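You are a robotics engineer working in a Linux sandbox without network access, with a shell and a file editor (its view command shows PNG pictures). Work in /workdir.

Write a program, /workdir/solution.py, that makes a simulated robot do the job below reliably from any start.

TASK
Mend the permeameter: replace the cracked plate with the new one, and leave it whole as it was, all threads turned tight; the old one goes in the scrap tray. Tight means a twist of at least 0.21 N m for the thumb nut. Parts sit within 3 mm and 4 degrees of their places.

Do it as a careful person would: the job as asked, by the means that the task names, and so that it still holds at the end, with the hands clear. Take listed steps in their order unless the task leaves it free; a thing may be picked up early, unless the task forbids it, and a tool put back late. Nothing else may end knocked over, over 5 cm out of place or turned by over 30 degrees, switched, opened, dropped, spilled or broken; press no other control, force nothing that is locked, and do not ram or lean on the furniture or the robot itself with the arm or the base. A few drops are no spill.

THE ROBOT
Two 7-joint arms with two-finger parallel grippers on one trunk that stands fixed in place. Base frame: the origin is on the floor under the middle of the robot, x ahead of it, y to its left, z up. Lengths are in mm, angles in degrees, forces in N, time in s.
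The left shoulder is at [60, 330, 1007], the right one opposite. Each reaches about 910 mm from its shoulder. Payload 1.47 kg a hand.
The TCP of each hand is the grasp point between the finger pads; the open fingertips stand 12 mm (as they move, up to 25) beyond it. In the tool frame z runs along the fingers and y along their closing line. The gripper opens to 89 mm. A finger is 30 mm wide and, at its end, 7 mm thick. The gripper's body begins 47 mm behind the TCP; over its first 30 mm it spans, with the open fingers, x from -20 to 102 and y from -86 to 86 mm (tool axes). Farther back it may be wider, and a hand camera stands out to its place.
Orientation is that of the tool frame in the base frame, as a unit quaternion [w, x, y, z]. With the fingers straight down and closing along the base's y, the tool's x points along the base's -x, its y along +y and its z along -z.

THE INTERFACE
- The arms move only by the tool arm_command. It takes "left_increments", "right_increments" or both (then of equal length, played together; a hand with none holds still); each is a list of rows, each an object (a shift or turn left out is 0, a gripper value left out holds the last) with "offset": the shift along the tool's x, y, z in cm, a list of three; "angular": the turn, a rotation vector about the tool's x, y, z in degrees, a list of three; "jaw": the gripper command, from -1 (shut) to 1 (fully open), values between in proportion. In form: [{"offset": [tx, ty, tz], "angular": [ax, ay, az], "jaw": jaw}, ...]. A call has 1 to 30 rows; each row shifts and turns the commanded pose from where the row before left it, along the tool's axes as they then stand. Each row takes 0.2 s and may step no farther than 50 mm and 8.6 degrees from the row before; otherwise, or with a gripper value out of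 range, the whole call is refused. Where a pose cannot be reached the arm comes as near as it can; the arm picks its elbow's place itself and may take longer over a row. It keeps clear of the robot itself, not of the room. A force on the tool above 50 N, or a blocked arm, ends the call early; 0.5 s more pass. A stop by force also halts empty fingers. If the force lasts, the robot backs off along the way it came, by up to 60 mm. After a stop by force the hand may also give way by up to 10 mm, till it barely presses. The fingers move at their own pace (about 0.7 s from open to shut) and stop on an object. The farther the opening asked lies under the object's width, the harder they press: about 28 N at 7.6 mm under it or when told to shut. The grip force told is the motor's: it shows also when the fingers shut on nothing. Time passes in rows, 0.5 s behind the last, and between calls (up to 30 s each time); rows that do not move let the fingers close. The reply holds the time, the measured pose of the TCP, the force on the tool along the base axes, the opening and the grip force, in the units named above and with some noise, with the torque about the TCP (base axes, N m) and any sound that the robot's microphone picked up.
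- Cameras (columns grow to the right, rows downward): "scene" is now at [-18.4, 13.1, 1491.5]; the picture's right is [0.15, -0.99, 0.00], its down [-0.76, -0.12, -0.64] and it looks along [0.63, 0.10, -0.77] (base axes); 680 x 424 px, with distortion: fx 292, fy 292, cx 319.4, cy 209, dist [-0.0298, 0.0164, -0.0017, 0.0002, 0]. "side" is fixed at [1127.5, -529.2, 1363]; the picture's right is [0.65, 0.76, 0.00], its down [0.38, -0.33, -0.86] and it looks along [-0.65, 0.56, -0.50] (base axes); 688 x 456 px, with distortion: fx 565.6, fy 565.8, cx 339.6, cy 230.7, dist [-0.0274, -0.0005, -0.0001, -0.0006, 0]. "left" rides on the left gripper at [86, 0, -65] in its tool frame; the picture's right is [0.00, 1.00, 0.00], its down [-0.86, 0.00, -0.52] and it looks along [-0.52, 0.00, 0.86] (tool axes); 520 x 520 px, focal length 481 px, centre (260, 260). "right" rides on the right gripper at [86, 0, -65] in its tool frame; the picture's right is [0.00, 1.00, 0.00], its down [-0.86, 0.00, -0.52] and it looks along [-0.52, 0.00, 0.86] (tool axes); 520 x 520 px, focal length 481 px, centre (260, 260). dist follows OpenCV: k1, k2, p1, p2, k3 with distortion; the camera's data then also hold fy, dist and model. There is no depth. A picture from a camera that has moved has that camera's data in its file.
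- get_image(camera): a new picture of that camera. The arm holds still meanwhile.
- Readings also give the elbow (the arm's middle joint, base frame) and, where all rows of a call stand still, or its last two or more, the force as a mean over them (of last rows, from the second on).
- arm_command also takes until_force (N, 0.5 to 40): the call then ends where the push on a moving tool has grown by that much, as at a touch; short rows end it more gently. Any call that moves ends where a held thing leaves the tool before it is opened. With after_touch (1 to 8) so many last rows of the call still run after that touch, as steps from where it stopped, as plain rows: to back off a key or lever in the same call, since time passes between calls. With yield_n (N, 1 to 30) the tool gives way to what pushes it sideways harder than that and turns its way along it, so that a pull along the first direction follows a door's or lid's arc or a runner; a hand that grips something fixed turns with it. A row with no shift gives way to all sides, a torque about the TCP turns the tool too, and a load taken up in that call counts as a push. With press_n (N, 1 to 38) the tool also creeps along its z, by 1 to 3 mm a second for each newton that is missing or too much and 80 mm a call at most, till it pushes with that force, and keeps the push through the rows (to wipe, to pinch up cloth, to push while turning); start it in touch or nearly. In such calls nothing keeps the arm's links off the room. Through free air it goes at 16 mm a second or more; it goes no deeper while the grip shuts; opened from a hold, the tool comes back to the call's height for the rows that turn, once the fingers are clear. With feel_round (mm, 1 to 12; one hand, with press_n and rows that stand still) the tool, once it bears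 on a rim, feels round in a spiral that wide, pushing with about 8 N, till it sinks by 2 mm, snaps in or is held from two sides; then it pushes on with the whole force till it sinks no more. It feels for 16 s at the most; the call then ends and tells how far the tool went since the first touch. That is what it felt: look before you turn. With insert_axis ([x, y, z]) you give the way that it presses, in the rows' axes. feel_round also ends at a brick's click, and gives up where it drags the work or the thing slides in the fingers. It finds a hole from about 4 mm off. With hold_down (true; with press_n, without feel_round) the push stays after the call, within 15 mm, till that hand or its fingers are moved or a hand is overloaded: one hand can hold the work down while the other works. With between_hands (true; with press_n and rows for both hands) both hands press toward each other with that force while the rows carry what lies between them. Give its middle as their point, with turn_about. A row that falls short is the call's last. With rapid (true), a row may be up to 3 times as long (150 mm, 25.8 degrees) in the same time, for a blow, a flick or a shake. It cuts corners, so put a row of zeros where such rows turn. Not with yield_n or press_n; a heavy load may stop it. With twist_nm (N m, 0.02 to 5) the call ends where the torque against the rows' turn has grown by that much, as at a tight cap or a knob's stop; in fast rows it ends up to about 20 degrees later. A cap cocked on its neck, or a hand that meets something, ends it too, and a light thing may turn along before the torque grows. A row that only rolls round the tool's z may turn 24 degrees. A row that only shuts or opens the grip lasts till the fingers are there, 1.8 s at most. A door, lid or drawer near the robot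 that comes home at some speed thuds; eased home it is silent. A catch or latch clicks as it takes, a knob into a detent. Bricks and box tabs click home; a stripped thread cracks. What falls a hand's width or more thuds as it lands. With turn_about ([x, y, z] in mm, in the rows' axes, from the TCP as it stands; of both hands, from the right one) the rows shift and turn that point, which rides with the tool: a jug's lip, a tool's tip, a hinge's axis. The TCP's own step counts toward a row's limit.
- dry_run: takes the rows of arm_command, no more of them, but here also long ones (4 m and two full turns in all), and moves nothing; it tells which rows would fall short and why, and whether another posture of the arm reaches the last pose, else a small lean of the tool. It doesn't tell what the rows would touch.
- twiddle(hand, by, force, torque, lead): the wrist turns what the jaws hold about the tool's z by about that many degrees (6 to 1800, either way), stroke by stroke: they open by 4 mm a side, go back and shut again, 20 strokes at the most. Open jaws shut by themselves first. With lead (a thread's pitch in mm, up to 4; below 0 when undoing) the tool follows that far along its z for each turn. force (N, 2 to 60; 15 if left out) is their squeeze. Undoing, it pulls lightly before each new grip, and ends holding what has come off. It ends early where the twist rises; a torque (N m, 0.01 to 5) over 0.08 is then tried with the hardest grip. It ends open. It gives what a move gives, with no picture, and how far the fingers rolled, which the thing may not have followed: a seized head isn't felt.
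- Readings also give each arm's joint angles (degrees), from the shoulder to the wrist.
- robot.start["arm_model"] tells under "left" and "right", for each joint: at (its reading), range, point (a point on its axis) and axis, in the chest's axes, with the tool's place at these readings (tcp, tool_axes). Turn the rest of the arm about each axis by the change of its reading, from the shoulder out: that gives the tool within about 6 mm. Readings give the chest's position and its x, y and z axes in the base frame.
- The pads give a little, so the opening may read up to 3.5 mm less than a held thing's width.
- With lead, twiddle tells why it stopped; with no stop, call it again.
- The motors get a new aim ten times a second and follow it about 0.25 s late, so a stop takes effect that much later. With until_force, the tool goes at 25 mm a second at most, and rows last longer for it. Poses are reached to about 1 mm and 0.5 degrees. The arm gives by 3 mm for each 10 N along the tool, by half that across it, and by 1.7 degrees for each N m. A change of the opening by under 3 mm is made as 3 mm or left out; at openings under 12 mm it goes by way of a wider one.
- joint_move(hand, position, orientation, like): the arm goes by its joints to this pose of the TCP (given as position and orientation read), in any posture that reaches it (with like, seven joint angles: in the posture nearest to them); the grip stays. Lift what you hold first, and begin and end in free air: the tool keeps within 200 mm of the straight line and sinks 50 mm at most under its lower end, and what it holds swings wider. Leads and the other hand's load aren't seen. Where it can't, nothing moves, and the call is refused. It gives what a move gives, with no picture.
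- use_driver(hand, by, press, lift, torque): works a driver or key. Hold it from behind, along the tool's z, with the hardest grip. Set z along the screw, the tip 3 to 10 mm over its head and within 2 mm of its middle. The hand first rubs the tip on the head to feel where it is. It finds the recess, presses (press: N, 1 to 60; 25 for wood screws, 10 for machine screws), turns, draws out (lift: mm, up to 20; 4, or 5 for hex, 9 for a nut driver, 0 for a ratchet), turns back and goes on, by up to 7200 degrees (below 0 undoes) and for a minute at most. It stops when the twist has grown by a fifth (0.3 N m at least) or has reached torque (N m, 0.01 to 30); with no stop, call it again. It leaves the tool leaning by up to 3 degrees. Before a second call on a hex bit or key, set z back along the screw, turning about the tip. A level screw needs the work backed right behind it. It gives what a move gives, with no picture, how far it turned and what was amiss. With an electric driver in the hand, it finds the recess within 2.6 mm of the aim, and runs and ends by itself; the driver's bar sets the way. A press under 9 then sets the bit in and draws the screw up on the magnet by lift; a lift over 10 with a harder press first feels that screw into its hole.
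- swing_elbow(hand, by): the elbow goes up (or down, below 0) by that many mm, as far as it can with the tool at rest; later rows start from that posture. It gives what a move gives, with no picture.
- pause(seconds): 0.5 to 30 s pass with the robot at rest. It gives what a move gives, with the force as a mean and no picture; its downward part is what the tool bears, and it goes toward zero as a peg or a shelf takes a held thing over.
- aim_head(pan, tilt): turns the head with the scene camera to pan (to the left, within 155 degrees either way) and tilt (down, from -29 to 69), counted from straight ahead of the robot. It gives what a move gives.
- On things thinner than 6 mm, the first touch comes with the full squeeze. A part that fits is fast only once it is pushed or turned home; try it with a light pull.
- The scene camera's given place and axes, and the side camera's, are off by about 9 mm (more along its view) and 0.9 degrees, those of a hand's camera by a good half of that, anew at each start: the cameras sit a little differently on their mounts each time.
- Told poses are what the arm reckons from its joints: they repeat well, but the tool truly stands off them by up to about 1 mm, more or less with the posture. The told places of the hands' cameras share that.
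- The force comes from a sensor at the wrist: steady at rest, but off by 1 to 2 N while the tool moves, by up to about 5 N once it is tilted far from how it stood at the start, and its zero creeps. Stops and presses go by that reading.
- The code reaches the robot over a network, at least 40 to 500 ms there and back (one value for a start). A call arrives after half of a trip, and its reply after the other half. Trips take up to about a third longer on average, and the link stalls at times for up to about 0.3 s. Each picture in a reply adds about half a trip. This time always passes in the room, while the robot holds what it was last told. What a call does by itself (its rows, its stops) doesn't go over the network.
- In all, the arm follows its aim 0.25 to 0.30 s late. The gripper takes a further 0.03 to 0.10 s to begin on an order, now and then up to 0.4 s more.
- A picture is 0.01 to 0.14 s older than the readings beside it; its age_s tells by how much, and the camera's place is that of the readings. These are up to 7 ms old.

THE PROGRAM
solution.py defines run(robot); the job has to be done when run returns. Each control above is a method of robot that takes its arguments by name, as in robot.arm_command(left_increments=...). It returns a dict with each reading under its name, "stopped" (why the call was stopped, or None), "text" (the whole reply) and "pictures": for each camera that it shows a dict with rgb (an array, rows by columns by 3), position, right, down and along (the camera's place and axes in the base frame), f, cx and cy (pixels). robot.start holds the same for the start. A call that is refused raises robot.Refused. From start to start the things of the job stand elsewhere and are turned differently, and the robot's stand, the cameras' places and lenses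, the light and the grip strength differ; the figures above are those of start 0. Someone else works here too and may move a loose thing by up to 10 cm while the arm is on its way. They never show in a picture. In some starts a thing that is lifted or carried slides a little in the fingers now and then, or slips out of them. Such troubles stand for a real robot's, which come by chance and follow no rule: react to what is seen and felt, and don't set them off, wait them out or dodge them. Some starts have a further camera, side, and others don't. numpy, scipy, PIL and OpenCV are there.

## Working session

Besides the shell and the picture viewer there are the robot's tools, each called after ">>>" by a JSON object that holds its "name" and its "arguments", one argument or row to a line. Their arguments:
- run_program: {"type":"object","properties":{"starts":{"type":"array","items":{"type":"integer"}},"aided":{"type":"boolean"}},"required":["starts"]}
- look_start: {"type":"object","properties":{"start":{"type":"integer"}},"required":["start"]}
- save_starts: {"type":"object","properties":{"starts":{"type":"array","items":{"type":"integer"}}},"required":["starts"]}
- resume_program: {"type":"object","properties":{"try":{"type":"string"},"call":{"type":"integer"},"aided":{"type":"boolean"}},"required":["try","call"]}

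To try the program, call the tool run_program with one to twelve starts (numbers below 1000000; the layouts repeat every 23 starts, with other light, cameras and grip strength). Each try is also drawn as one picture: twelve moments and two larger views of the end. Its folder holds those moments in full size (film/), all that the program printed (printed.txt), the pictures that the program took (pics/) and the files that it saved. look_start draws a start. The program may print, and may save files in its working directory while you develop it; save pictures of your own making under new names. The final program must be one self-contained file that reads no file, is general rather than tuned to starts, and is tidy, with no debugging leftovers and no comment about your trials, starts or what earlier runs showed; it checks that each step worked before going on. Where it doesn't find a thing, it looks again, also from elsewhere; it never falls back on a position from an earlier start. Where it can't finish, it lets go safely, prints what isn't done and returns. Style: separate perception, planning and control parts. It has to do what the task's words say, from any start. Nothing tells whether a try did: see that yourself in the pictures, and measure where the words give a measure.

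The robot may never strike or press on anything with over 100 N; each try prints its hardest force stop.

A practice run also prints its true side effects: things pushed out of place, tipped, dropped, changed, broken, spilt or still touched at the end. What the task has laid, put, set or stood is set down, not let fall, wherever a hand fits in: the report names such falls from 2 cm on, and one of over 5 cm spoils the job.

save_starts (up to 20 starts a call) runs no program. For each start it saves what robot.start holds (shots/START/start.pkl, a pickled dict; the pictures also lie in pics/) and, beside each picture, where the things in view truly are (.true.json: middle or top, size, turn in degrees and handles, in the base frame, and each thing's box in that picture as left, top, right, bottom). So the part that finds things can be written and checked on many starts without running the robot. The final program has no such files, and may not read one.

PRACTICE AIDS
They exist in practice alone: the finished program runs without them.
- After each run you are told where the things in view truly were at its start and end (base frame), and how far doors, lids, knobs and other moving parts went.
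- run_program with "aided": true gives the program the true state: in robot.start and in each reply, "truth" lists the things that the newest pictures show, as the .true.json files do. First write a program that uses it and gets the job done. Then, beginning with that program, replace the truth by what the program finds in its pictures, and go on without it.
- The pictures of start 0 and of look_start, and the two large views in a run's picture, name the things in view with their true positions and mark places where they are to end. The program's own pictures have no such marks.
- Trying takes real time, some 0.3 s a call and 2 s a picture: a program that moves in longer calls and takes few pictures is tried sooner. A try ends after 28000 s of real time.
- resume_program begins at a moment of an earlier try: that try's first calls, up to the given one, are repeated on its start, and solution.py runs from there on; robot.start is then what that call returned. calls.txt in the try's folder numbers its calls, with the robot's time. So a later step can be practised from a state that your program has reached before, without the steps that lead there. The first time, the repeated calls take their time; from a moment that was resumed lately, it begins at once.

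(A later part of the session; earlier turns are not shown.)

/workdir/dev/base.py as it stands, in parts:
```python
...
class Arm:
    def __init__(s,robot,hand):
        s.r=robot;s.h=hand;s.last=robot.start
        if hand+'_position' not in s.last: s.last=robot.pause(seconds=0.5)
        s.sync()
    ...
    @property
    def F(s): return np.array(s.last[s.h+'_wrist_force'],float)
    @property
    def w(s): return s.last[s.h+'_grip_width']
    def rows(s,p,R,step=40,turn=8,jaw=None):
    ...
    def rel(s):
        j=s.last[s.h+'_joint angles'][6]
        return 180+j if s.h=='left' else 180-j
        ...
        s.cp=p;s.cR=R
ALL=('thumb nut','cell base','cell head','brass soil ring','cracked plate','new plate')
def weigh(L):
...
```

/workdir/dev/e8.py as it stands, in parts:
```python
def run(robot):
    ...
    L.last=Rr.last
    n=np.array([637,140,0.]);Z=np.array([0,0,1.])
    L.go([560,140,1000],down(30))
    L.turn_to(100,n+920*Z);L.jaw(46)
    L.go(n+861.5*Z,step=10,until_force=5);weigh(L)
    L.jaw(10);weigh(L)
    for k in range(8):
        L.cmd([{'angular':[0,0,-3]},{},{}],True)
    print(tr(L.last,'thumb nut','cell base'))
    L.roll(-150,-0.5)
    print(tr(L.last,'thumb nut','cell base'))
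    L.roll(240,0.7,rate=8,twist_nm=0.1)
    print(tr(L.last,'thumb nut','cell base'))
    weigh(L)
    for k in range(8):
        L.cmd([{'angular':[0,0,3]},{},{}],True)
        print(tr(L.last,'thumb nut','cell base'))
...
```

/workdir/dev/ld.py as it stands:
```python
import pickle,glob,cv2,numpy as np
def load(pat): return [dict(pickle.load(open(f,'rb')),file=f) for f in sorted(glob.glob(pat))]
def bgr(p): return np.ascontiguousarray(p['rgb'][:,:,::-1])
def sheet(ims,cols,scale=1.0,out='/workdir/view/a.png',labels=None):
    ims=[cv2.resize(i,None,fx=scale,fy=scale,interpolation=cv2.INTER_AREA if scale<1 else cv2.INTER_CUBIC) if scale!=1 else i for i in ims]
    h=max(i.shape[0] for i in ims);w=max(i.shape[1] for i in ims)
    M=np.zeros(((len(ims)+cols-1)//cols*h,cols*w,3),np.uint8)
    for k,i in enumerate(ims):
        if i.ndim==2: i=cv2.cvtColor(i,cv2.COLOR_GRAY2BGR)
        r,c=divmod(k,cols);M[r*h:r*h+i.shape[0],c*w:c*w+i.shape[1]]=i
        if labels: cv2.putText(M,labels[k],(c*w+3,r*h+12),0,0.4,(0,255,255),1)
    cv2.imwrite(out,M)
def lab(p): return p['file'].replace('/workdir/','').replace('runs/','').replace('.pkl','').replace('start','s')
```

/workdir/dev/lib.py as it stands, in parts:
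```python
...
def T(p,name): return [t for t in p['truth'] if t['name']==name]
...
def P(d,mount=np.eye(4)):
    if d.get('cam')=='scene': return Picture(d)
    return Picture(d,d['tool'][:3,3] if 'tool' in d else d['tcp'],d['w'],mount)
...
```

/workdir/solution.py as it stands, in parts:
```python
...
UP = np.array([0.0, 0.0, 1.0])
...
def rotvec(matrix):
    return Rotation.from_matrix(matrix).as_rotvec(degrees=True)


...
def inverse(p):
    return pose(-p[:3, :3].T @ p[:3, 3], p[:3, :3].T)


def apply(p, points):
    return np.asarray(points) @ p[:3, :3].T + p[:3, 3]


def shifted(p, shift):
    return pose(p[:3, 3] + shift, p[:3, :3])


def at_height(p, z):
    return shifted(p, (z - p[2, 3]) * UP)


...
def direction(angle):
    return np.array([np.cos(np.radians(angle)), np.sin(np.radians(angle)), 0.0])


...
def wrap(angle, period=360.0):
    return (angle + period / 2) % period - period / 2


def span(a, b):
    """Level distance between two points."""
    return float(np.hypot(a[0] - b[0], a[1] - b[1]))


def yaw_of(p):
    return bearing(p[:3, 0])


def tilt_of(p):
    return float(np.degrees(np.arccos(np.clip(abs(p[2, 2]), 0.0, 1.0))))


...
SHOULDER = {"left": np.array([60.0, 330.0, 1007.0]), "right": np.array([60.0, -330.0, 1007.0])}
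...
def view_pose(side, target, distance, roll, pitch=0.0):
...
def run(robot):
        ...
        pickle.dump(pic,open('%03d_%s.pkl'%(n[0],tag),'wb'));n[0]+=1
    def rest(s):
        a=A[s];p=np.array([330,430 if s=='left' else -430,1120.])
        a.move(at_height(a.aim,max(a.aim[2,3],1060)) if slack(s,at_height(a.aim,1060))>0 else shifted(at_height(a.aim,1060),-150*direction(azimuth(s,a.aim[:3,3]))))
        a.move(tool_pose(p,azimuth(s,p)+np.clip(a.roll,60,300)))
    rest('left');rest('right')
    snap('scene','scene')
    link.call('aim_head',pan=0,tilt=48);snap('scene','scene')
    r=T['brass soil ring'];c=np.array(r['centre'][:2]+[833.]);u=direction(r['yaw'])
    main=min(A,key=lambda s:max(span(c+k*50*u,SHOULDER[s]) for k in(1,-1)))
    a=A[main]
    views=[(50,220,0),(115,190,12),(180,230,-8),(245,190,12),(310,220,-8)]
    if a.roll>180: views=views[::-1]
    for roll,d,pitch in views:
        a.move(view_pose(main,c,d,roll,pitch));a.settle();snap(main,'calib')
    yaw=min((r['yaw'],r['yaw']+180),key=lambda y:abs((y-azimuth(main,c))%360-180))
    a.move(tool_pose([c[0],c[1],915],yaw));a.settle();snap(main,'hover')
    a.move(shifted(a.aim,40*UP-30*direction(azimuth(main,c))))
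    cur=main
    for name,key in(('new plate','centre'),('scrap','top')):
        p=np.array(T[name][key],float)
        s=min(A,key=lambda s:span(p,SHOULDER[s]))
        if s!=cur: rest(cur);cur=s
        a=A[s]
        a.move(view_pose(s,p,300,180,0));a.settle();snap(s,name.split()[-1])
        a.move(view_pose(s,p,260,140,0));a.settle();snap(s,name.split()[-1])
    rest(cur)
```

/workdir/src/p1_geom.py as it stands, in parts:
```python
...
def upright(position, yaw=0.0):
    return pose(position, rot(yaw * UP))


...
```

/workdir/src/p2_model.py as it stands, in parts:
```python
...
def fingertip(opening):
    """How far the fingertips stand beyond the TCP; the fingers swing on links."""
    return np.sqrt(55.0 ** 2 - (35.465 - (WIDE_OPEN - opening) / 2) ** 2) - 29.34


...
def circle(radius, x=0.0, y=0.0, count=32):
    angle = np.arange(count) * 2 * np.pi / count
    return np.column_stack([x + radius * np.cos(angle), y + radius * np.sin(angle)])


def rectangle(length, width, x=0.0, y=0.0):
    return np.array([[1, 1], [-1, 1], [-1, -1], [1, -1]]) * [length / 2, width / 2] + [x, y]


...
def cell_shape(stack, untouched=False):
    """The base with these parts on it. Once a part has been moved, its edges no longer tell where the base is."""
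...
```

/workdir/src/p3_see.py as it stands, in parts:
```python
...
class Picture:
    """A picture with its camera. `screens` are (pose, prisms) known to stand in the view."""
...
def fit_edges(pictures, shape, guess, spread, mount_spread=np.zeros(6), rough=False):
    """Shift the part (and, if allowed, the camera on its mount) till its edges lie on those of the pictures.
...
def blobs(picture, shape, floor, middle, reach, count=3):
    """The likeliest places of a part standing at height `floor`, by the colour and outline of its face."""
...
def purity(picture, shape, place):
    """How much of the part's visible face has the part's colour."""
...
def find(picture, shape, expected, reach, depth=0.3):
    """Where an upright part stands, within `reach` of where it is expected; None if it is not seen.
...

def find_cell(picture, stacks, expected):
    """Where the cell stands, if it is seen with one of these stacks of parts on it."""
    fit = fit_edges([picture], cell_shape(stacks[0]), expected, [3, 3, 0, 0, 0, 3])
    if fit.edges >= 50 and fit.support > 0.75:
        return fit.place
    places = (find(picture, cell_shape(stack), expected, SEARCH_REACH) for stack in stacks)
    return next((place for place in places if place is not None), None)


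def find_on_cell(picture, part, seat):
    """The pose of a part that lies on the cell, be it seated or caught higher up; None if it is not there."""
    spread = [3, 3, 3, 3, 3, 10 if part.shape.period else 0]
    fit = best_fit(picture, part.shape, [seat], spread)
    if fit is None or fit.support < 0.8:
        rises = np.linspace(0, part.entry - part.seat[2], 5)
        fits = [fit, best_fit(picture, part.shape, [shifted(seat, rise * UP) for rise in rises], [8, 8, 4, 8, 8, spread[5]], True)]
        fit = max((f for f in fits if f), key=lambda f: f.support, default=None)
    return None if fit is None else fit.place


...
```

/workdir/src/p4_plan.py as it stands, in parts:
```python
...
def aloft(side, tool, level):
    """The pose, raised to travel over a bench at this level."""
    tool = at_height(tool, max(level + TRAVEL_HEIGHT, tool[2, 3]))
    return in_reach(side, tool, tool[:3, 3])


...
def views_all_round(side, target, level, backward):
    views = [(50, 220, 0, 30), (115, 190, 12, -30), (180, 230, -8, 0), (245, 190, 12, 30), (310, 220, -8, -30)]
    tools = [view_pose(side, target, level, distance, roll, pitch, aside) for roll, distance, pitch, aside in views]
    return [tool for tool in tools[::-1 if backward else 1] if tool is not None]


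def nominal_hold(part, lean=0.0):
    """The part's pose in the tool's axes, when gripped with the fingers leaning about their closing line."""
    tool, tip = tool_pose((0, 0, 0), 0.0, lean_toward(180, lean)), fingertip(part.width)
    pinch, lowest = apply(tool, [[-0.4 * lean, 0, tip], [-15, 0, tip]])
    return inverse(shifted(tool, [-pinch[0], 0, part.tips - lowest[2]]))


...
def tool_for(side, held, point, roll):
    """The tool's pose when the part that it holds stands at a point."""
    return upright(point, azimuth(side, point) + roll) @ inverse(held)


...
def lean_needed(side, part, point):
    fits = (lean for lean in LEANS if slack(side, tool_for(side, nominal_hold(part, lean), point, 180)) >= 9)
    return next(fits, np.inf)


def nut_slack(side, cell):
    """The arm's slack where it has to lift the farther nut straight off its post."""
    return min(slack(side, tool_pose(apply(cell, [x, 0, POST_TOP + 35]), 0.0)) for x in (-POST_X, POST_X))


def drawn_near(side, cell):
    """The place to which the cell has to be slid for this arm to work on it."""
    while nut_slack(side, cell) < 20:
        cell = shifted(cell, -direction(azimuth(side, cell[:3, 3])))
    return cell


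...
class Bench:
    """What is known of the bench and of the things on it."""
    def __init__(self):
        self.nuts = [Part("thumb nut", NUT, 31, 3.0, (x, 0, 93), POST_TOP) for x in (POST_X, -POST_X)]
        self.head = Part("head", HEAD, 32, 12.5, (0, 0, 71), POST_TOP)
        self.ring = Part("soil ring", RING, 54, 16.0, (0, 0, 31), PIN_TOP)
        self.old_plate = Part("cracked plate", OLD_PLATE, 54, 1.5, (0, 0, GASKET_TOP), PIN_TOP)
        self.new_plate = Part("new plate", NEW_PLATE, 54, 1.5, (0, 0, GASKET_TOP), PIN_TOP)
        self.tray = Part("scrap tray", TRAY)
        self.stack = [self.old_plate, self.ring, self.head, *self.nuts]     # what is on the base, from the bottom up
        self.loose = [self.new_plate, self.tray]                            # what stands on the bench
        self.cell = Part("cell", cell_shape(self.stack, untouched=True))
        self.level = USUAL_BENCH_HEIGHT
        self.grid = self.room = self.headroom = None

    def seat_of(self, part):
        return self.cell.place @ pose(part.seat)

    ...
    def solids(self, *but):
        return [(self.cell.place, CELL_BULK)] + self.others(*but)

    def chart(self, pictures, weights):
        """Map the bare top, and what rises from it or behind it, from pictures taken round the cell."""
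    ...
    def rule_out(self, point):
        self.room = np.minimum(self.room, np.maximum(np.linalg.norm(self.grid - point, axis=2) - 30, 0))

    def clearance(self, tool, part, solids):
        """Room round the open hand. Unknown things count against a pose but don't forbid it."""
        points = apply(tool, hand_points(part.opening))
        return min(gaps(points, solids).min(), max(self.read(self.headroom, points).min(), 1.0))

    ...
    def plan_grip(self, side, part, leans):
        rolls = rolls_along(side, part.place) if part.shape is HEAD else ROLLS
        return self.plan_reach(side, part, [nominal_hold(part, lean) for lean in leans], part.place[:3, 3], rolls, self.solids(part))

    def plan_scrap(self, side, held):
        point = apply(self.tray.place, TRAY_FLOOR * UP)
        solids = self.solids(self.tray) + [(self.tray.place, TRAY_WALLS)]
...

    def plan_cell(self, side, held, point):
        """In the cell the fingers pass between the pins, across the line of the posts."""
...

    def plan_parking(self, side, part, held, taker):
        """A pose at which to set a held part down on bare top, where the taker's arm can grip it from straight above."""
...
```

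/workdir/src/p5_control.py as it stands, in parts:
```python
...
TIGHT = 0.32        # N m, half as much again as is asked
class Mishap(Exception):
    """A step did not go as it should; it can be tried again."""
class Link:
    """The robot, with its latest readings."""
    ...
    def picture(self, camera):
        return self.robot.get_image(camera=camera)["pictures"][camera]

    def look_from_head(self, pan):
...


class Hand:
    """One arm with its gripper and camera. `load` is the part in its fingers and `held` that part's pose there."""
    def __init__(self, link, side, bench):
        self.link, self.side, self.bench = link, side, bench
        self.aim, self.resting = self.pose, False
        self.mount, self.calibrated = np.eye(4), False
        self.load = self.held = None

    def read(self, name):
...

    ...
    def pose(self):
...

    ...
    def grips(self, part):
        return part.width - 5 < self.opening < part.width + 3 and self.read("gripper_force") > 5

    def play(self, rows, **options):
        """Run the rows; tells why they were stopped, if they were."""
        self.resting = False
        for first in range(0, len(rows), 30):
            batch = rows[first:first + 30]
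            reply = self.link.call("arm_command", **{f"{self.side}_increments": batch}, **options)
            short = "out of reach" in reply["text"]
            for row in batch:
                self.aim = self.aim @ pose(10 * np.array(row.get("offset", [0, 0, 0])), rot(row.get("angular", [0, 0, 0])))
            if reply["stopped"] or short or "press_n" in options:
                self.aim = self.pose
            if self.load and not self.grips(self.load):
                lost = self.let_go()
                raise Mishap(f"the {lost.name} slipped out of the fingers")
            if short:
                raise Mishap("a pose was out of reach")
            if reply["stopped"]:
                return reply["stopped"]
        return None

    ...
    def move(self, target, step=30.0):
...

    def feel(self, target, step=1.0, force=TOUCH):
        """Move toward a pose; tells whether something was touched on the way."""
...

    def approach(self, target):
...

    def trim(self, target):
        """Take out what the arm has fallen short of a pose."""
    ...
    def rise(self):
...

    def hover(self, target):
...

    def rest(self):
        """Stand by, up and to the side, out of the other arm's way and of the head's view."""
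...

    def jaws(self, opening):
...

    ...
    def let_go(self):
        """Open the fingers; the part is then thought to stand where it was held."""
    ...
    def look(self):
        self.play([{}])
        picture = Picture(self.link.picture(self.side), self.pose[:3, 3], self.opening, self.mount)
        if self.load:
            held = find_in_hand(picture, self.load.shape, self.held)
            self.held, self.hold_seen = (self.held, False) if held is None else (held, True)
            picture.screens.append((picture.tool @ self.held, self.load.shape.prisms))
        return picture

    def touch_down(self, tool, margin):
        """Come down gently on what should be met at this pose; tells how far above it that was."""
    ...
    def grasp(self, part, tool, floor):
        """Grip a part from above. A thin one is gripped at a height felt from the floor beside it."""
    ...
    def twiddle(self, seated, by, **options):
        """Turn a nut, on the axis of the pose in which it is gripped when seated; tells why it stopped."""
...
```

```bash
cd /workdir
cat > src/p6_job.py <<'E'
# ======================================================================
# THE JOB
# ======================================================================

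TRIES = 6


class Job:
    """The steps of the repair. Each goes by what is seen, so that it can be begun again after a mishap."""

    def __init__(self, robot):
        self.link, self.bench = Link(robot), Bench()
        self.hands = {side: Hand(self.link, side, self.bench) for side in SHOULDER}
        self.main = self.active = self.hands["left"]    # the hand that works on the cell, and the one now at work
        self.home = None                                # where the cell is to stand at the end

    def steps(self):
        bench = self.bench
        return ([("find the cell, the new plate and the scrap tray", self.survey, ()),
                 ("slide the cell within reach", self.draw_near, ())]
                + [(f"take off the {part.name}", self.take_off, (part,)) for part in (*bench.nuts, bench.head, bench.ring)]
                + [("put the cracked plate in the scrap tray", self.scrap, (bench.old_plate,))]
                + [(f"put on the {part.name}", self.put_on, (part,)) for part in (bench.new_plate, bench.ring, bench.head, *bench.nuts)]
                + [("make sure that the thumb nut is tight", self.tighten, (nut,)) for nut in bench.nuts]
                + [("leave the cell where it stood", self.put_back, ())])

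    def attempt(self, step, *parts):
        for done in range(TRIES):
            try:
                if done:
                    self.recover(*parts)
                step(*parts)
                return True
            except Mishap as mishap:
                print(f"  {mishap}")
        return False

    def recover(self, part=None):
        """Empty the hand, and see whether the part has ended up on the cell or on the bench."""
        hand = self.active
        hand.aim = hand.pose
        if hand.load:
            hand.rise()
            hand.look()
            self.park(hand)
        elif hand.read("gripper_force") > 5:
            hand.jaws(hand.opening + 14)
        hand.rise()
        if part and (part in self.bench.stack or span(part.place[:3, 3], self.bench.cell.place[:3, 3]) < SEARCH_REACH):
            self.inspect(part)

    def stand_down(self):
        self.attempt(self.recover)
        for hand in self.hands.values():
            self.attempt(hand.rest)

    def use(self, hand):
        if hand is not self.active:
            self.active.rest()
            self.active = hand
        return hand

    def hand_for(self, part, point):
        """The hand to work at a point: the main one, unless the other has to lean much less."""
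        return min(self.hands.values(), key=lambda hand: (lean_needed(hand.side, part, point) + 10 * (hand is not self.main),
                                                          span(point, SHOULDER[hand.side])))

    # ------------------------------------------------------------------ looking

    def clues(self, part):
        """Rough places for a thing: where it was, then from the head's camera, then from high over the bench."""
        bench, middle = self.bench, np.array([650.0, 0.0, self.bench.level])
        if part.place is not None:
            yield part.place
        for pan in (0, 25, -25):
            self.active.rest()
            picture = self.link.look_from_head(pan)
            picture.screens += bench.others(part)
            yield from (place for _, place in blobs(picture, part.shape, bench.level, middle, 500))
        for side, heading in itertools.product(SHOULDER, (-20, 10, -45)):
            point = at_height(pose(SHOULDER[side] + 650 * direction(heading if side == "left" else -heading)), bench.level)[:3, 3]
            picture = self.view(self.hands[side], view_pose(side, point, bench.level, 400, 180), part)
            yield from (place for _, place in blobs(picture, part.shape, bench.level, point, 300))

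    def view(self, hand, tool, sought):
        """A picture from over the bench, in which the other known things are marked."""
        self.use(hand).hover(tool)
        picture = hand.look()
        picture.screens += self.bench.others(sought)
        if sought is not self.bench.cell and self.main.calibrated:
            picture.screens.append((self.bench.cell.place, cell_shape(self.bench.stack).prisms))
        return picture

    def sight(self, hand, picture, part, expected):
        """Note where the picture shows a thing on the bench; tells whether it does."""
        place = find(picture, part.shape, at_height(expected, self.bench.level), SEARCH_REACH, 0.3 if hand.calibrated else 12)
        if place is not None:
            part.place = at_height(place, self.bench.level)
        return place is not None

    def search(self, part):
        for clue in self.clues(part):
            point = apply(at_height(clue, self.bench.level), part.shape.level * UP)
            hand = min(self.hands.values(), key=lambda h: span(point, SHOULDER[h.side]) - 100 * h.calibrated)
            for distance, roll in ((320, 180), (380, 120), (380, 240)) if clue is part.place else ((300, 180),):
                tool = view_pose(hand.side, point, self.bench.level, distance, roll)
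                if tool is not None and self.sight(hand, self.view(hand, tool, part), part, clue):
                    return
        raise Mishap(f"the {part.name} is nowhere to be seen")

    def calibrate(self, hand, part):
        """Find how the camera sits on the hand, by looking at a thing from all round; gives the pictures."""
        pictures, places, hand.mount = [], [], np.eye(4)
        for tool in views_all_round(hand.side, apply(part.place, part.shape.level * UP), self.bench.level, hand.roll > 180):
            picture = self.view(hand, tool, part)
            place = find(picture, part.shape, part.place, 60, 12)
            if place is not None:
                pictures.append(picture)
                places.append(place)
        fit = calibrate(pictures, places, part.shape) if len(pictures) >= 3 else None
        if fit is None or fit.support < 0.8:
            self.search(part)
            raise Mishap(f"the views of the {part.name} did not agree")
        hand.mount, part.place, hand.calibrated = fit.mount, fit.place, True
        return pictures

    def correct_height(self, hand, part, error):
        """What the camera took for a thing's height was low by this much; so the camera sits higher on the hand."""
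        hand.mount = inverse(CAMERA) @ shifted(CAMERA @ hand.mount, [0, 0, -error])
        part.place = shifted(part.place, error * UP)

    def over_seat(self, part):
        """Hover over a part's seat and take the cell's place anew; gives the picture."""
        bench, hand = self.bench, self.use(self.main)
        others = [p for p in bench.stack if p is not part]
        stacks = [others] if hand.load else [others + [part], others][::1 if part in bench.stack else -1]
        for _ in range(3):
            hand.hover(bench.plan_cell(hand.side, nominal_hold(part), bench.seat_of(part)[:3, 3]))
            picture = hand.look()
            picture.screens += bench.others(part)
            before, place = bench.cell.place, find_cell(picture, stacks, bench.cell.place)
            if place is None and hand.load:
                raise Mishap("the cell could not be made out")
            if place is None:
                bench.cell.shape = cell_shape(stacks[0])
                self.search(bench.cell)
                self.use(hand)
            else:
                bench.cell.place = at_height(place, bench.level)
            if span(bench.cell.place[:3, 3], before[:3, 3]) > 15:
                self.home = bench.cell.place @ inverse(before) @ self.home
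            elif place is not None:
                picture.screens.append((bench.cell.place, cell_shape(others).prisms))
                return picture
        raise Mishap("the cell could not be made out")

    def inspect(self, part):
        """See whether a part is on the cell, and note it; tells whether it sits in its seat."""
        bench, picture = self.bench, self.over_seat(part)
        place = find_on_cell(picture, part, bench.seat_of(part))
        here, there = (bench.loose, bench.stack) if place is None else (bench.stack, bench.loose)
        if part in there:
            there.remove(part)
            here.append(part)
        if place is None:
            part.place = bench.cell.place if part.place is None else part.place
            return False
        part.place, error = place, inverse(bench.seat_of(part)) @ place
        return np.linalg.norm(error[:2, 3]) < 2.2 and abs(error[2, 3]) < 2.2 and tilt_of(error) < 3

    # ------------------------------------------------------------------ moving things about the bench

    def pick(self, hand, part, leans):
        """Grip a part on the bench and lift it, looking at it from high up and again from close by."""
        bench = self.bench
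        if not hand.calibrated:
            self.calibrate(hand, part)
            self.correct_height(hand, part, bench.level - part.place[2, 3])
        hand.jaws(part.opening)
        looks = 0
        for _ in range(7):
            plan = bench.plan_grip(hand.side, part, leans)
            if plan is None:
                raise Mishap(f"the {part.name} lies where this hand can't grip it")
            held, tool = plan
            if looks == 2:
                hand.grasp(part, tool, 0.0)
                bench.loose.remove(part)
                hand.load, hand.held = part, held
                hand.move(shifted(hand.aim, 12 * UP), 4.0)
                hand.rise()
                return
            if looks == 0:
                picture = self.view(hand, tool, part)
            else:
                hand.hover(tool)
                hand.move(shifted(tool, 55 * UP), 20.0)
                picture = hand.look()
                picture.screens += bench.others(part) + [(bench.cell.place, cell_shape(bench.stack).prisms)]
            before = part.place
            if not self.sight(hand, picture, part, before):
                self.search(part)
                self.use(hand)
            looks = looks + 1 if span(before[:3, 3], part.place[:3, 3]) < (30, 6)[looks] else 0
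        raise Mishap(f"the {part.name} does not stay where it is seen")

    def set_down(self, hand, tool):
        """Lower the held part till it stands, let go, and see that it is there."""
        hand.hover(tool)
        hand.move(shifted(tool, 55 * UP), 20.0)
        if hand.touch_down(tool, 7.0 if hand.hold_seen else 16.0) > 6 and hand.hold_seen:
            raise Mishap(f"the {hand.load.name} came down on something")
        part = hand.let_go()
        hand.move(shifted(hand.aim, 20 * UP), 8.0)
        hand.rise()
        return part

    def park(self, hand, taker=None):
        plan = self.bench.plan_parking(hand.side, hand.load, hand.held, (taker or hand).side)
        if plan is None:
            raise Mishap(f"there is no room to put the {hand.load.name} down")
        try:
            self.set_down(hand, plan[0])
        except Mishap:
            self.bench.rule_out(plan[1])
            raise

    def fetch(self, hand, part, leans):
        """Get a part from the bench into this hand; one that is too far for that is first put down nearer."""
        if self.bench.plan_grip(hand.side, part, leans) is None:
            helper = self.use(self.hand_for(part, part.place[:3, 3]))
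            self.pick(helper, part, LEANS)
            helper.look()
            self.park(helper, hand)
        self.pick(self.use(hand), part, leans)

    # ------------------------------------------------------------------ work on the cell

    def grip_on_cell(self, part):
        """The pose in which to grip a part where it was last seen on the cell."""
        return self.bench.plan_cell(self.main.side, nominal_hold(part), part.place[:3, 3])

    def slide(self, goal):
        """Slide the whole cell by the bar of its head, taking a little of its weight."""
        bench, hand = self.bench, self.main
        if not self.inspect(bench.head):
            raise Mishap("the head is not in its seat")
        hand.jaws(bench.head.opening)
        hand.grasp(bench.head, self.grip_on_cell(bench.head), 0.0)
        end = goal @ inverse(bench.cell.place) @ hand.aim
        hand.move(shifted(hand.aim, 2.5 * UP), 1.0)
        hand.move(shifted(end, 2.5 * UP), 2.0)
        hand.move(end, 1.0)
        hand.jaws(bench.head.opening)
        bench.cell.place = goal
        self.inspect(bench.head)

    def unscrew(self, nut):
        hand, seated = self.main, self.bench.plan_cell(self.main.side, nominal_hold(nut), self.bench.seat_of(nut)[:3, 3])
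        hand.approach(self.grip_on_cell(nut))
        for _ in range(5):
            if "come off" in hand.twiddle(seated, -720, force=25, torque=0.8):
                return
        raise Mishap("the thumb nut has not come off its thread")

    def screw_home(self, nut):
        hand, seated = self.main, self.bench.plan_cell(self.main.side, nominal_hold(nut), self.bench.seat_of(nut)[:3, 3])
        for _ in range(5):
            stopped = hand.twiddle(seated, 720, force=15, torque=TIGHT)
            if stopped:
                break
        hand.jaws(nut.opening)
        if not self.inspect(nut):
            raise Mishap("the thumb nut has not gone all the way down")
        if "torque asked" not in stopped:
            raise Mishap("the thumb nut is not tight yet")

    def take_out(self, part):
        """Lift a part off the cell, straight up till it is clear of what guides it."""
        bench, hand = self.bench, self.use(self.main)
        hand.jaws(part.opening)
        self.inspect(part)
        if part not in bench.stack:
            raise Mishap(f"the {part.name} is not on the cell")
        height = part.place[2, 3] - bench.level
        if part.shape is NUT:
            self.unscrew(part)
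            height = part.seat[2] + THREAD_TRAVEL
        else:
            hand.grasp(part, self.grip_on_cell(part), BASE_TOP - height)
        gripped = hand.aim
        clear = bench.plan_cell(hand.side, nominal_hold(part), bench.level * UP + (part.entry + 4) * UP)
        if hand.feel(at_height(gripped, max(clear[2, 3], gripped[2, 3])), 2.0, 10.0) and hand.grips(part):
            hand.move(gripped, 2.0)
            raise Mishap(f"the {part.name} sticks")
        bench.stack.remove(part)
        hand.load, hand.held = part, nominal_hold(part)
        hand.rise()
        hand.look()

    def insert(self, part):
        """Lower the held part into its seat; a nut only as far as the start of its thread."""
        bench, hand = self.bench, self.main
        self.over_seat(part)
        if not hand.hold_seen or tilt_of(hand.held) > 2:
            raise Mishap(f"the {part.name} sits askew in the fingers")
        seat = shifted(bench.seat_of(part), THREAD_TRAVEL * UP * (part.shape is NUT))
        tool = bench.plan_cell(hand.side, hand.held, seat[:3, 3])
        above = shifted(tool, (bench.level + part.entry + 4 - seat[2, 3]) * UP)
        hand.approach(above)
        hand.trim(above)
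        if not hand.feel(shifted(tool, 3 * UP), 1.5):
            hand.feel(shifted(tool, -4 * UP))
        if hand.pose[2, 3] > tool[2, 3] + 2.5:
            hand.play([{}] * 5, press_n=8, feel_round=3)
            if hand.pose[2, 3] > tool[2, 3] + 2.5:
                hand.feel(shifted(tool, -4 * UP))
        if hand.pose[2, 3] > tool[2, 3] + 2.5:
            raise Mishap(f"the {part.name} does not go down into its seat")
        bench.loose.remove(hand.let_go())
        bench.stack.append(part)

    # ------------------------------------------------------------------ the steps

    def survey(self):
        bench, cell = self.bench, self.bench.cell
        for hand in self.hands.values():
            if not hand.resting:
                hand.move(aloft(hand.side, hand.aim, SHOULDER[hand.side][2] - 80))
                hand.rest()
        overview, middle = self.link.look_from_head(0), np.array([650.0, 0.0, bench.level])
        rough = {part: next(iter(blobs(overview, part.shape, bench.level, middle, 500)), (0, None)) for part in (cell, *bench.loose)}
        if cell.place is None:
            cell.place = rough[cell][1]
            self.search(cell)
        self.main = max(self.hands.values(), key=lambda hand: nut_slack(hand.side, cell.place))
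        hand = self.use(self.main)
        hand.jaws(WIDE_OPEN)
        pictures = self.calibrate(hand, cell)
        hand.jaws(bench.head.opening)
        tool = bench.plan_cell(hand.side, nominal_hold(bench.head), apply(cell.place, bench.head.seat))
        tool = at_height(tool, cell.place[2, 3] + bench.head.seat[2] + HEAD_DISC_TOP + fingertip(hand.opening))
        hand.hover(tool)
        error = hand.touch_down(tool, 6.0)
        hand.rise()
        if abs(error) > 4.5:
            raise Mishap("the cell is not as high as it seemed")
        self.correct_height(hand, cell, error)
        bench.level, self.home = cell.place[2, 3], cell.place
        for picture in pictures:
            picture.camera = picture.told @ hand.mount
        if rough[cell][1] is not None and span(rough[cell][1][:3, 3], cell.place[:3, 3]) < 80:
            overview.camera = overview.told = shifted(overview.camera, cell.place[:3, 3] - rough[cell][1][:3, 3])
        for part in bench.loose:
            found = [find(p, part.shape, cell.place, 400) for p in pictures]
            found += [place for score, place in blobs(overview, part.shape, bench.level, middle, 500, 1) if score > 0.6]
            part.place = next((at_height(place, bench.level) for place in found if place is not None), None)
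            if part.place is None:
                self.search(part)
        bench.chart(pictures + [overview], [1.0] * len(pictures) + [0.5])

    def draw_near(self):
        if nut_slack(self.main.side, self.bench.cell.place) < 7:
            self.slide(drawn_near(self.main.side, self.bench.cell.place))
            if nut_slack(self.main.side, self.bench.cell.place) < 7:
                raise Mishap("the cell is still too far off")

    def take_off(self, part):
        if part in self.bench.stack:
            self.take_out(part)
            self.park(self.main)

    def scrap(self, plate):
        bench = self.bench
        point = bench.tray.place[:3, 3]
        hand = self.hand_for(plate, point)
        lean = lean_needed(hand.side, plate, point)
        if plate in bench.stack:
            self.take_out(plate)
            if hand is not self.main or lean > 12:
                self.park(self.main, hand)
        if not hand.load:
            self.fetch(hand, plate, [angle for angle in LEANS if angle >= min(lean, LEANS[-1])])
        over = tool_for(hand.side, hand.held, point, 180)
        if not self.sight(hand, self.view(hand, over, bench.tray), bench.tray, bench.tray.place):
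            self.park(hand)
            self.search(bench.tray)
            raise Mishap("the scrap tray was not where it had been")
        plan = bench.plan_scrap(hand.side, hand.held)
        if plan is None:
            raise Mishap("the scrap tray is out of this hand's reach")
        self.set_down(hand, plan[1])
        place = find(hand.look(), plate.shape, shifted(plate.place, TRAY_FLOOR * UP), SEARCH_REACH, 1.0)
        if place is not None and np.any(np.abs(apply(inverse(bench.tray.place), place[:3, 3])[:2]) > [50, 32]):
            raise Mishap("the cracked plate is not in the scrap tray")
        bench.loose.remove(plate)

    def put_on(self, part):
        if part in self.bench.stack:
            if part.shape is NUT:
                return self.tighten(part)
            if self.inspect(part):
                return None
            self.take_off(part)
        self.fetch(self.main, part, [0])
        self.insert(part)
        if part.shape is NUT:
            self.screw_home(part)
        elif not self.inspect(part):
            raise Mishap(f"the {part.name} does not sit in its seat")

    def tighten(self, nut):
        hand = self.use(self.main)
        hand.jaws(nut.opening)
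        self.inspect(nut)
        if nut not in self.bench.stack:
            raise Mishap("the thumb nut is not on its post")
        hand.approach(self.grip_on_cell(nut))
        self.screw_home(nut)

    def put_back(self):
        error = inverse(self.home) @ self.bench.cell.place
        if np.linalg.norm(error[:3, 3]) > 2.5 or abs(yaw_of(error)) > 3:
            self.slide(self.home)


def run(robot):
    job = Job(robot)
    steps = job.steps()
    while steps:
        what, step, parts = steps[0]
        print(what)
        if not job.attempt(step, *parts):
            break
        steps.pop(0)
    job.stand_down()
    print("Not done: " + "; ".join(what for what, _, _ in steps) if steps else "The permeameter is mended.")
E
sed -i 's/        self.load = self.held = None/        self.load, self.held, self.hold_seen = None, None, False/' src/p5_control.py
cat > dev/wrap.py <<'E'


# ---------------------------------------------------------------- development wrapper
import pickle, time, sys, traceback, builtins
np.set_printoptions(suppress=True, linewidth=220, precision=1)
_LOG = open('log.txt', 'w', buffering=1)
_S = dict(n=0, pic=0, truth={}, t0=time.time(), clock=0, job=None)
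def _log(*a): builtins.print(*a, file=_LOG)
def print(*a):
    _log('#####', '%.0fs' % _S['clock'], *a)
    if a and (a[0].startswith('  ') or a[0].startswith(('Not', 'The'))): builtins.print('%.0fs' % _S['clock'], *a)
def _where():
    f = sys._getframe(2); out = []
    while f:
        if f.f_code.co_name in ('attempt',): break
        if not f.f_code.co_name.startswith(('_', '<')) and f.f_code.co_name not in ('call', 'play', 'picture', 'wrapped'): out.append(f.f_code.co_name)
        f = f.f_back
    return '<'.join(out[:4])
class _Robot:
    def __init__(s, r): s.r = r; s.start = r.start; s.Refused = r.Refused
    def __getattr__(s, name):
        def wrapped(**k):
            rep = getattr(s.r, name)(**k); _S['n'] += 1
            if 'truth' in rep: _S['truth'] = rep['truth']
            if name == 'get_image':
                _log('%d get_image %s  [%s]' % (_S['n'], k['camera'], _where())); return rep
            _S['clock'] = rep.get('clock', 0)
            side = k.get('hand') or ('left' if 'left_increments' in k else 'right')
            rows = k.get(side + '_increments')
            opt = {a: b for a, b in k.items() if not a.endswith('increments') and a != 'hand'}
            what = name if rows is None else 'jaw' if 'jaw' in rows[0] else 'idle' if not rows[0] else '%drows' % len(rows)
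            extra = [l for l in rep['text'].split('\n') if not l.startswith(('left', 'right', 'chest', 'head', 'clock')) and l.strip()]
            _log('%d %.0fs %s %s %s p%s F%s Mz %.2f w %.1f J7 %.0f %s [%s]' % (_S['n'], _S['clock'], side[0], what, opt or '', np.array(rep[side + '_position']), np.array(rep[side + '_wrist_force']), rep[side + '_moment'][2],
                 rep[side + '_grip_width'], rep[side + '_joint angles'][6], ' | '.join(extra)[:400], _where()))
            return rep
        return wrapped
_Pinit = Picture.__init__
def _init(s, data, tcp=None, opening=None, mount=np.eye(4)):
    _Pinit(s, data, tcp, opening, mount); s.n = _S['n']; s.truth = _S['truth']
    pickle.dump(dict(tcp=tcp, w=opening, mount=mount, truth=_S['truth']), open('p%03d.pkl' % s.n, 'wb'))
Picture.__init__ = _init
_NAMES = {id(NUT): 'thumb nut', id(HEAD): 'cell head', id(RING): 'brass soil ring', id(OLD_PLATE): 'cracked plate', id(NEW_PLATE): 'new plate', id(TRAY): 'scrap'}
def _desc(pic, shape, place):
    name = _NAMES.get(id(shape), 'cell')
    if place is None: return '%s NONE' % name
    s = '%s at %s yaw %.1f tilt %.1f' % (name, place[:3, 3], yaw_of(place), tilt_of(place))
    try:
        f = fit_edges([pic], shape, place, np.zeros(6)); s += ' sup %.2f/%d pur %.2f' % (f.support, f.edges, purity(pic, shape, place))
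    except Exception as e: s += ' ?%r' % e
    ts = [t for t in pic.truth or [] if t['name'] == (name if name != 'cell' else 'cell base')]
    if ts:
        g = lambda t: np.array(t.get('centre') or t.get('top'))
        t = min(ts, key=lambda t: span(g(t), place[:3, 3])); c = g(t) - (direction(t['yaw']) * 10.6 if name == 'cell' else 0)
        s += '  ERR %s z %.1f' % (place[:2, 3] - c[:2], place[2, 3] - t.get('foot_top_z', [740])[0]) + (' yaw %.1f' % wrap(yaw_of(place) - t['yaw'], 180) if shape.period == 180 else '') + (' ttilt %s' % t['tilt'] if t.get('tilt') else '')
    return s
def _spy(name, shape_of, place_of):
    fn = globals()[name]
    def spied(pic, *a, **k):
        _S['depth'] = _S.get('depth', 0) + 1
        out = fn(pic, *a, **k); _S['depth'] -= 1
        if not _S['depth']:
            pickle.dump((name, pic.n, [(p, [(q.outline, q.low, q.high) for q in ps]) for p, ps in pic.screens], None if out is None else place_of(pic, out),
                         [(q.outline, q.low, q.high, q.edges) for q in shape_of(a).prisms], [x for x in a if isinstance(x, np.ndarray)]), _FITS); _FITS.flush()
            _log('      %s #%d: %s' % (name, pic.n, _desc(pic, shape_of(a), None if out is None else place_of(pic, out))),
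                 '' if name != 'find_in_hand' or out is None else 'held %s change %s' % (out[:3, 3], out[:3, 3] - a[1][:3, 3]))
        return out
    globals()[name] = spied
_FITS = open('fits.pkl', 'wb')
_spy('find', lambda a: a[0], lambda p, o: o)
_spy('find_cell', lambda a: cell_shape(a[0][0]), lambda p, o: o)
_spy('find_on_cell', lambda a: a[0].shape, lambda p, o: o)
_spy('find_in_hand', lambda a: a[0], lambda p, o: p.tool @ o)
_cal = calibrate
def calibrate(pictures, places, shape):
    f = _cal(pictures, places, shape); _log('      calibrate', len(pictures), 'mount', f.mount[:3, 3], rotvec(f.mount[:3, :3]), 'sup %.2f' % f.support, f.place[:3, 3]); return f
_chart = Bench.chart
def _chart2(s, *a):
    _chart(s, *a); pickle.dump((s.grid, s.room, s.headroom, s.cell.place, [p.place for p in s.loose]), open('map.pkl', 'wb'))
Bench.chart = _chart2
_run = run
def run(robot):
    try: _run(_Robot(robot))
    except Exception:
        _log(traceback.format_exc()); builtins.print(traceback.format_exc()[-900:])
    builtins.print('calls', _S['n'], 'sim', _S['clock'], 'real %.0f' % (time.time() - _S['t0']))
E
cat > build.sh <<'E'
#!/bin/bash
# build.sh [final]
cd /workdir
out=""
for f in src/p[1-9]_*.py; do [ -n "$out" ] && printf '\n\n'; cat $f | sed -e '/./,$!d'; out=1; done > /tmp/sol.py
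if [ "$1" != final ]; then cat dev/wrap.py >> /tmp/sol.py; [ -n "$1" ] && cat "$1" >> /tmp/sol.py; fi
python -m py_compile /tmp/sol.py && cp /tmp/sol.py solution.py && wc -l solution.py
E
chmod +x build.sh; ./build.sh; python -m pyflakes solution.py 2>&1 | head
```

```text
1499 solution.py
python3.13: No module named pyflakes
```

```bash
cd /workdir/dev; cat > /tmp/t5.py <<'E'
exec(open('/workdir/dev/lib.py').read().replace("p[1-9]_","p[1-4]_"))
import time,pickle
M=pickle.load(open('/tmp/M2.pkl','rb'))
def showmap(b,extra=()):
    im=np.zeros(b.room.shape+(3,),np.uint8);im[b.room>0]=(110,110,110);im[b.headroom==0]=(0,0,140)
    im=cv2.resize(im,None,fx=2,fy=2,interpolation=cv2.INTER_NEAREST)
    def poly(place,out,col):
        q=(apply(place,np.column_stack([out,np.zeros(len(out))]))[:,:2]-b.grid[0,0,:2])/2+0.5
        cv2.polylines(im,[np.int32(q)],True,col,1)
    poly(b.cell.place,rectangle(132,88),(255,255,0))
    for p in b.loose: poly(p.place,p.shape.face,(0,255,0))
    for pl,o in extra: poly(pl,o,(0,255,255))
    for s in SHOULDER: poly(upright(SHOULDER[s]),circle(715,count=90),(255,0,0))
    return np.ascontiguousarray(im.transpose(1,0,2)[::-1,::-1][90:470,40:520])
ims=[]
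for s in M:
    t0=time.time();mount,place=M[s]
    d=load(f'../runs/013_start{s}/001*')[0];ov=P(d)
    D=load(f'../runs/013_start{s}/*calib.pkl');pics=[P(d,mount) for d in D];side=D[0]['cam']
    b=Bench();b.cell.place=place;b.level=place[2,3];mid=np.array([650,0,b.level])
    r=blobs(ov,b.cell.shape,740,mid,500)[0][1]
    ov.camera=shifted(ov.camera,place[:3,3]-r[:3,3])
    o=[]
    for part,name,key in((b.new_plate,'new plate','centre'),(b.tray,'scrap','top')):
        found=[find(p,part.shape,place,400) for p in pics]+[pl for sc,pl in blobs(ov,part.shape,b.level,mid,500,1) if sc>0.6]
        tr=[t for x in load(f'../runs/013_start{s}/*.pkl') for t in T(x,name)][0][key]
        o.append([None if f is None else round(span(f[:3,3],tr)) for f in found]);part.place=next(f for f in found if f is not None)
    t1=time.time();b.chart(pics+[ov],[1]*5+[.5])
    if nut_slack(side,place)<7: b.cell.place=drawn_near(side,place);o.append('drag %.0f'%span(place[:3,3],b.cell.place[:3,3]))
    def park(part,side,taker,lean=0):
        held=nominal_hold(part,lean);pl=b.plan_parking(side,part,held,taker)
        if pl is None: o.append('NO '+part.name);return
        q=pl[0]@held;part.place=upright(q[:3,3],yaw_of(q))
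        if part not in b.loose:b.loose.append(part)
        if tilt_of(q)>1:o.append('tilt %.0f'%tilt_of(q))
    for part in(*b.nuts,b.head,b.ring): park(part,side,side)
    hf=lambda part,pt:min(SHOULDER,key=lambda h:(lean_needed(h,part,pt)+10*(h!=side),span(pt,SHOULDER[h])))
    pt=b.tray.place[:3,3];h=hf(b.old_plate,pt);ln=lean_needed(h,b.old_plate,pt);ex=[]
    o.append('tray %s %s'%(h,ln))
    if h!=side or ln>12:
        park(b.old_plate,side,h);ex.append((b.old_plate.place,circle(27)));pl=b.plan_grip(h,b.old_plate,[a for a in LEANS if a>=ln]);b.loose.remove(b.old_plate);held=pl[0]
    else: held=nominal_hold(b.old_plate)
    pl=b.plan_scrap(h,held);o.append(None if pl is None else 'tool %.0f plate %.0f clr %.0f'%(tilt_of(pl[1]),tilt_of(pl[1]@held),b.clearance(pl[1],b.old_plate,b.solids(b.tray)+[(b.tray.place,TRAY_WALLS)])))
    if b.plan_grip(side,b.new_plate,[0]) is None:
        h=hf(b.new_plate,b.new_plate.place[:3,3]);pl=b.plan_grip(h,b.new_plate,LEANS);ex.append((b.new_plate.place,circle(27)))
        o.append('plate %s %.0f clr %.0f'%(h,tilt_of(pl[1]),b.clearance(pl[1],b.new_plate,b.solids(b.new_plate))));park(b.new_plate,h,side,tilt_of(pl[1]))
    print(s,side,*o,'%.1f %.1f'%(t1-t0,time.time()-t1))
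    ims.append(showmap(b,ex))
sheet(ims,4,labels=[str(s) for s in M])
E
python /tmp/t5.py
```

```text
0 right [None, None, None, None, 2, 10] [None, None, None, None, 27, 16] tray left 14 tool 14 plate 0 clr 14 2.7 1.1
1 right [None, 2, None, None, None, 11] [None, 5, None, None, None, 7] drag 24 tray right 0 tool 0 plate 0 clr 20 2.6 1.0
3 left [None, None, None, None, None, 17] [None, None, None, 1, None, 9] tray left 0 tool 0 plate 0 clr 9 plate right 22 clr 10 2.5 1.1Traceback (most recent call last):
  File "/tmp/t5.py", line 46, in <module>
    o.append('plate %s %.0f clr %.0f'%(h,tilt_of(pl[1]),b.clearance(pl[1],b.new_plate,b.solids(b.new_plate))));park(b.new_plate,h,side,tilt_of(pl[1]))
                                                 ~~^^^
TypeError: 'NoneType' object is not subscriptable
```

View /workdir/view/a.png

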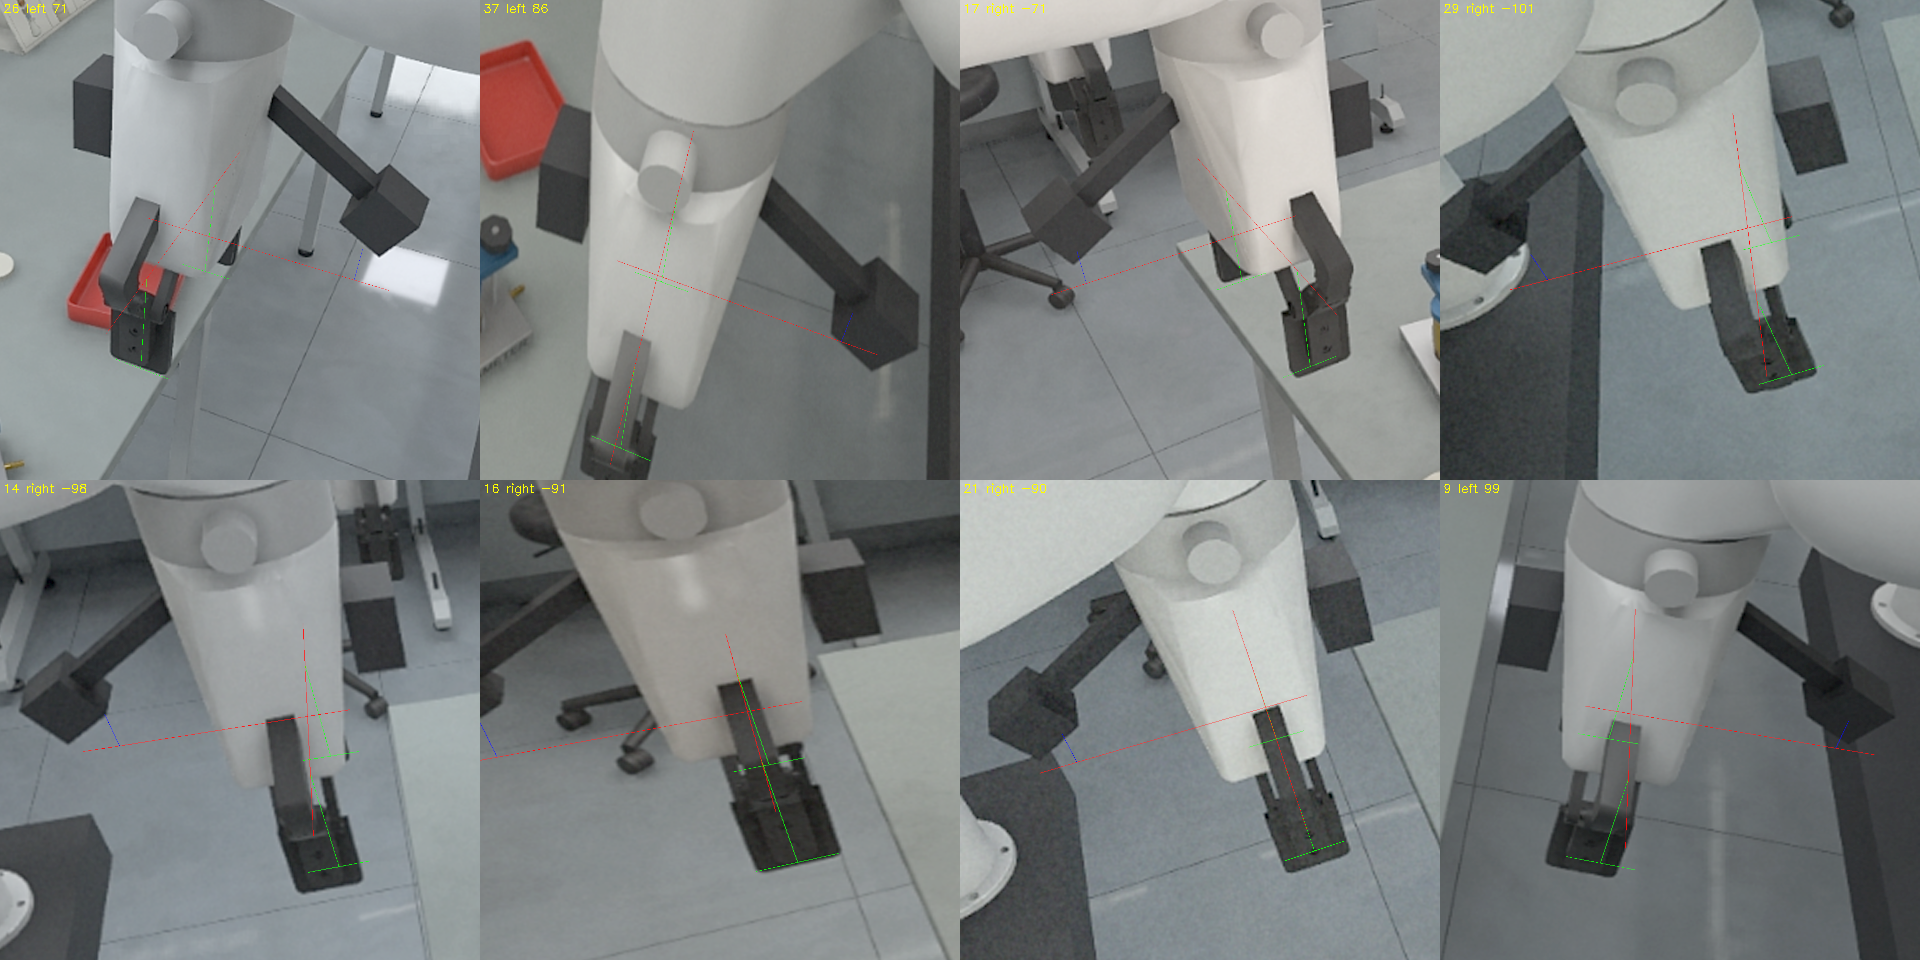

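```bash
cd /workdir/dev; sed -i 's/^LEANS = .*/LEANS = tuple(range(0, 34, 2))/' ../src/p4_plan.py; sed -i 's/\[\[-0.4 \* lean, 0, tip\]/[[-min(0.4 * lean, 8), 0, tip]/' ../src/p4_plan.py; python /tmp/t5.py
```

```text
0 right [None, None, None, None, 2, 10] [None, None, None, None, 27, 16] tray left 14 tool 14 plate 0 clr 14 2.6 1.0
1 right [None, 2, None, None, None, 11] [None, 5, None, None, None, 7] drag 24 tray right 0 tool 0 plate 0 clr 20 2.5 0.9
3 left [None, None, None, None, None, 17] [None, None, None, 1, None, 9] tray left 0 tool 0 plate 0 clr 9 plate right 22 clr 11 2.5 1.0
4 left [1, None, None, None, None] [None, None, None, 5, 1, 6] tray right 0 tool 0 plate 0 clr 10 plate left 24 clr 18 2.6 1.0
5 left [None, None, None, 4, None, 12] [None, None, None, None, None, 5] tray right 14 tool 16 plate 2 clr 14 plate right 0 clr 30 2.5 1.1
6 left [None, None, None, 0, None, 8] [None, None, None, 1, None, 9] drag 32 tray left 8 tool 8 plate 8 clr 16 2.6 1.0
7 left [None, None, None, None, None, 21] [None, None, None, 5, None, 10] tray right 0 tool 0 plate 0 clr 10 plate right 24 clr 19 2.7 1.0
10 right [1, 1, 2, None, 4] [None, 2, None, None, None, 10] tray right 0 tool 0 plate 0 clr 11 plate right 16 clr 17 2.7 1.0
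14 left [None, None, None, None, 1, 15] [None, 22, None, None, None, 4] tray left 0 tool 0 plate 0 clr 10 plate left 32 clr 4 2.8 1.2
16 left [None, None, None, None, 0, 8] [None, None, None, None, None, 5] tray right 2 tool 2 plate 0 clr 10 plate left 24 clr 12 2.7 1.0
18 left [None, None, None, 1, None, 23] [None, None, None, 26, None, 16] drag 17 tray right 0 tool 0 plate 0 clr 20 2.6 1.0
20 left [None, None, None, None, None, 17] [None, None, None, None, 4, 13] tray right 24 tool 30 plate 6 clr 13 2.7 1.2
```

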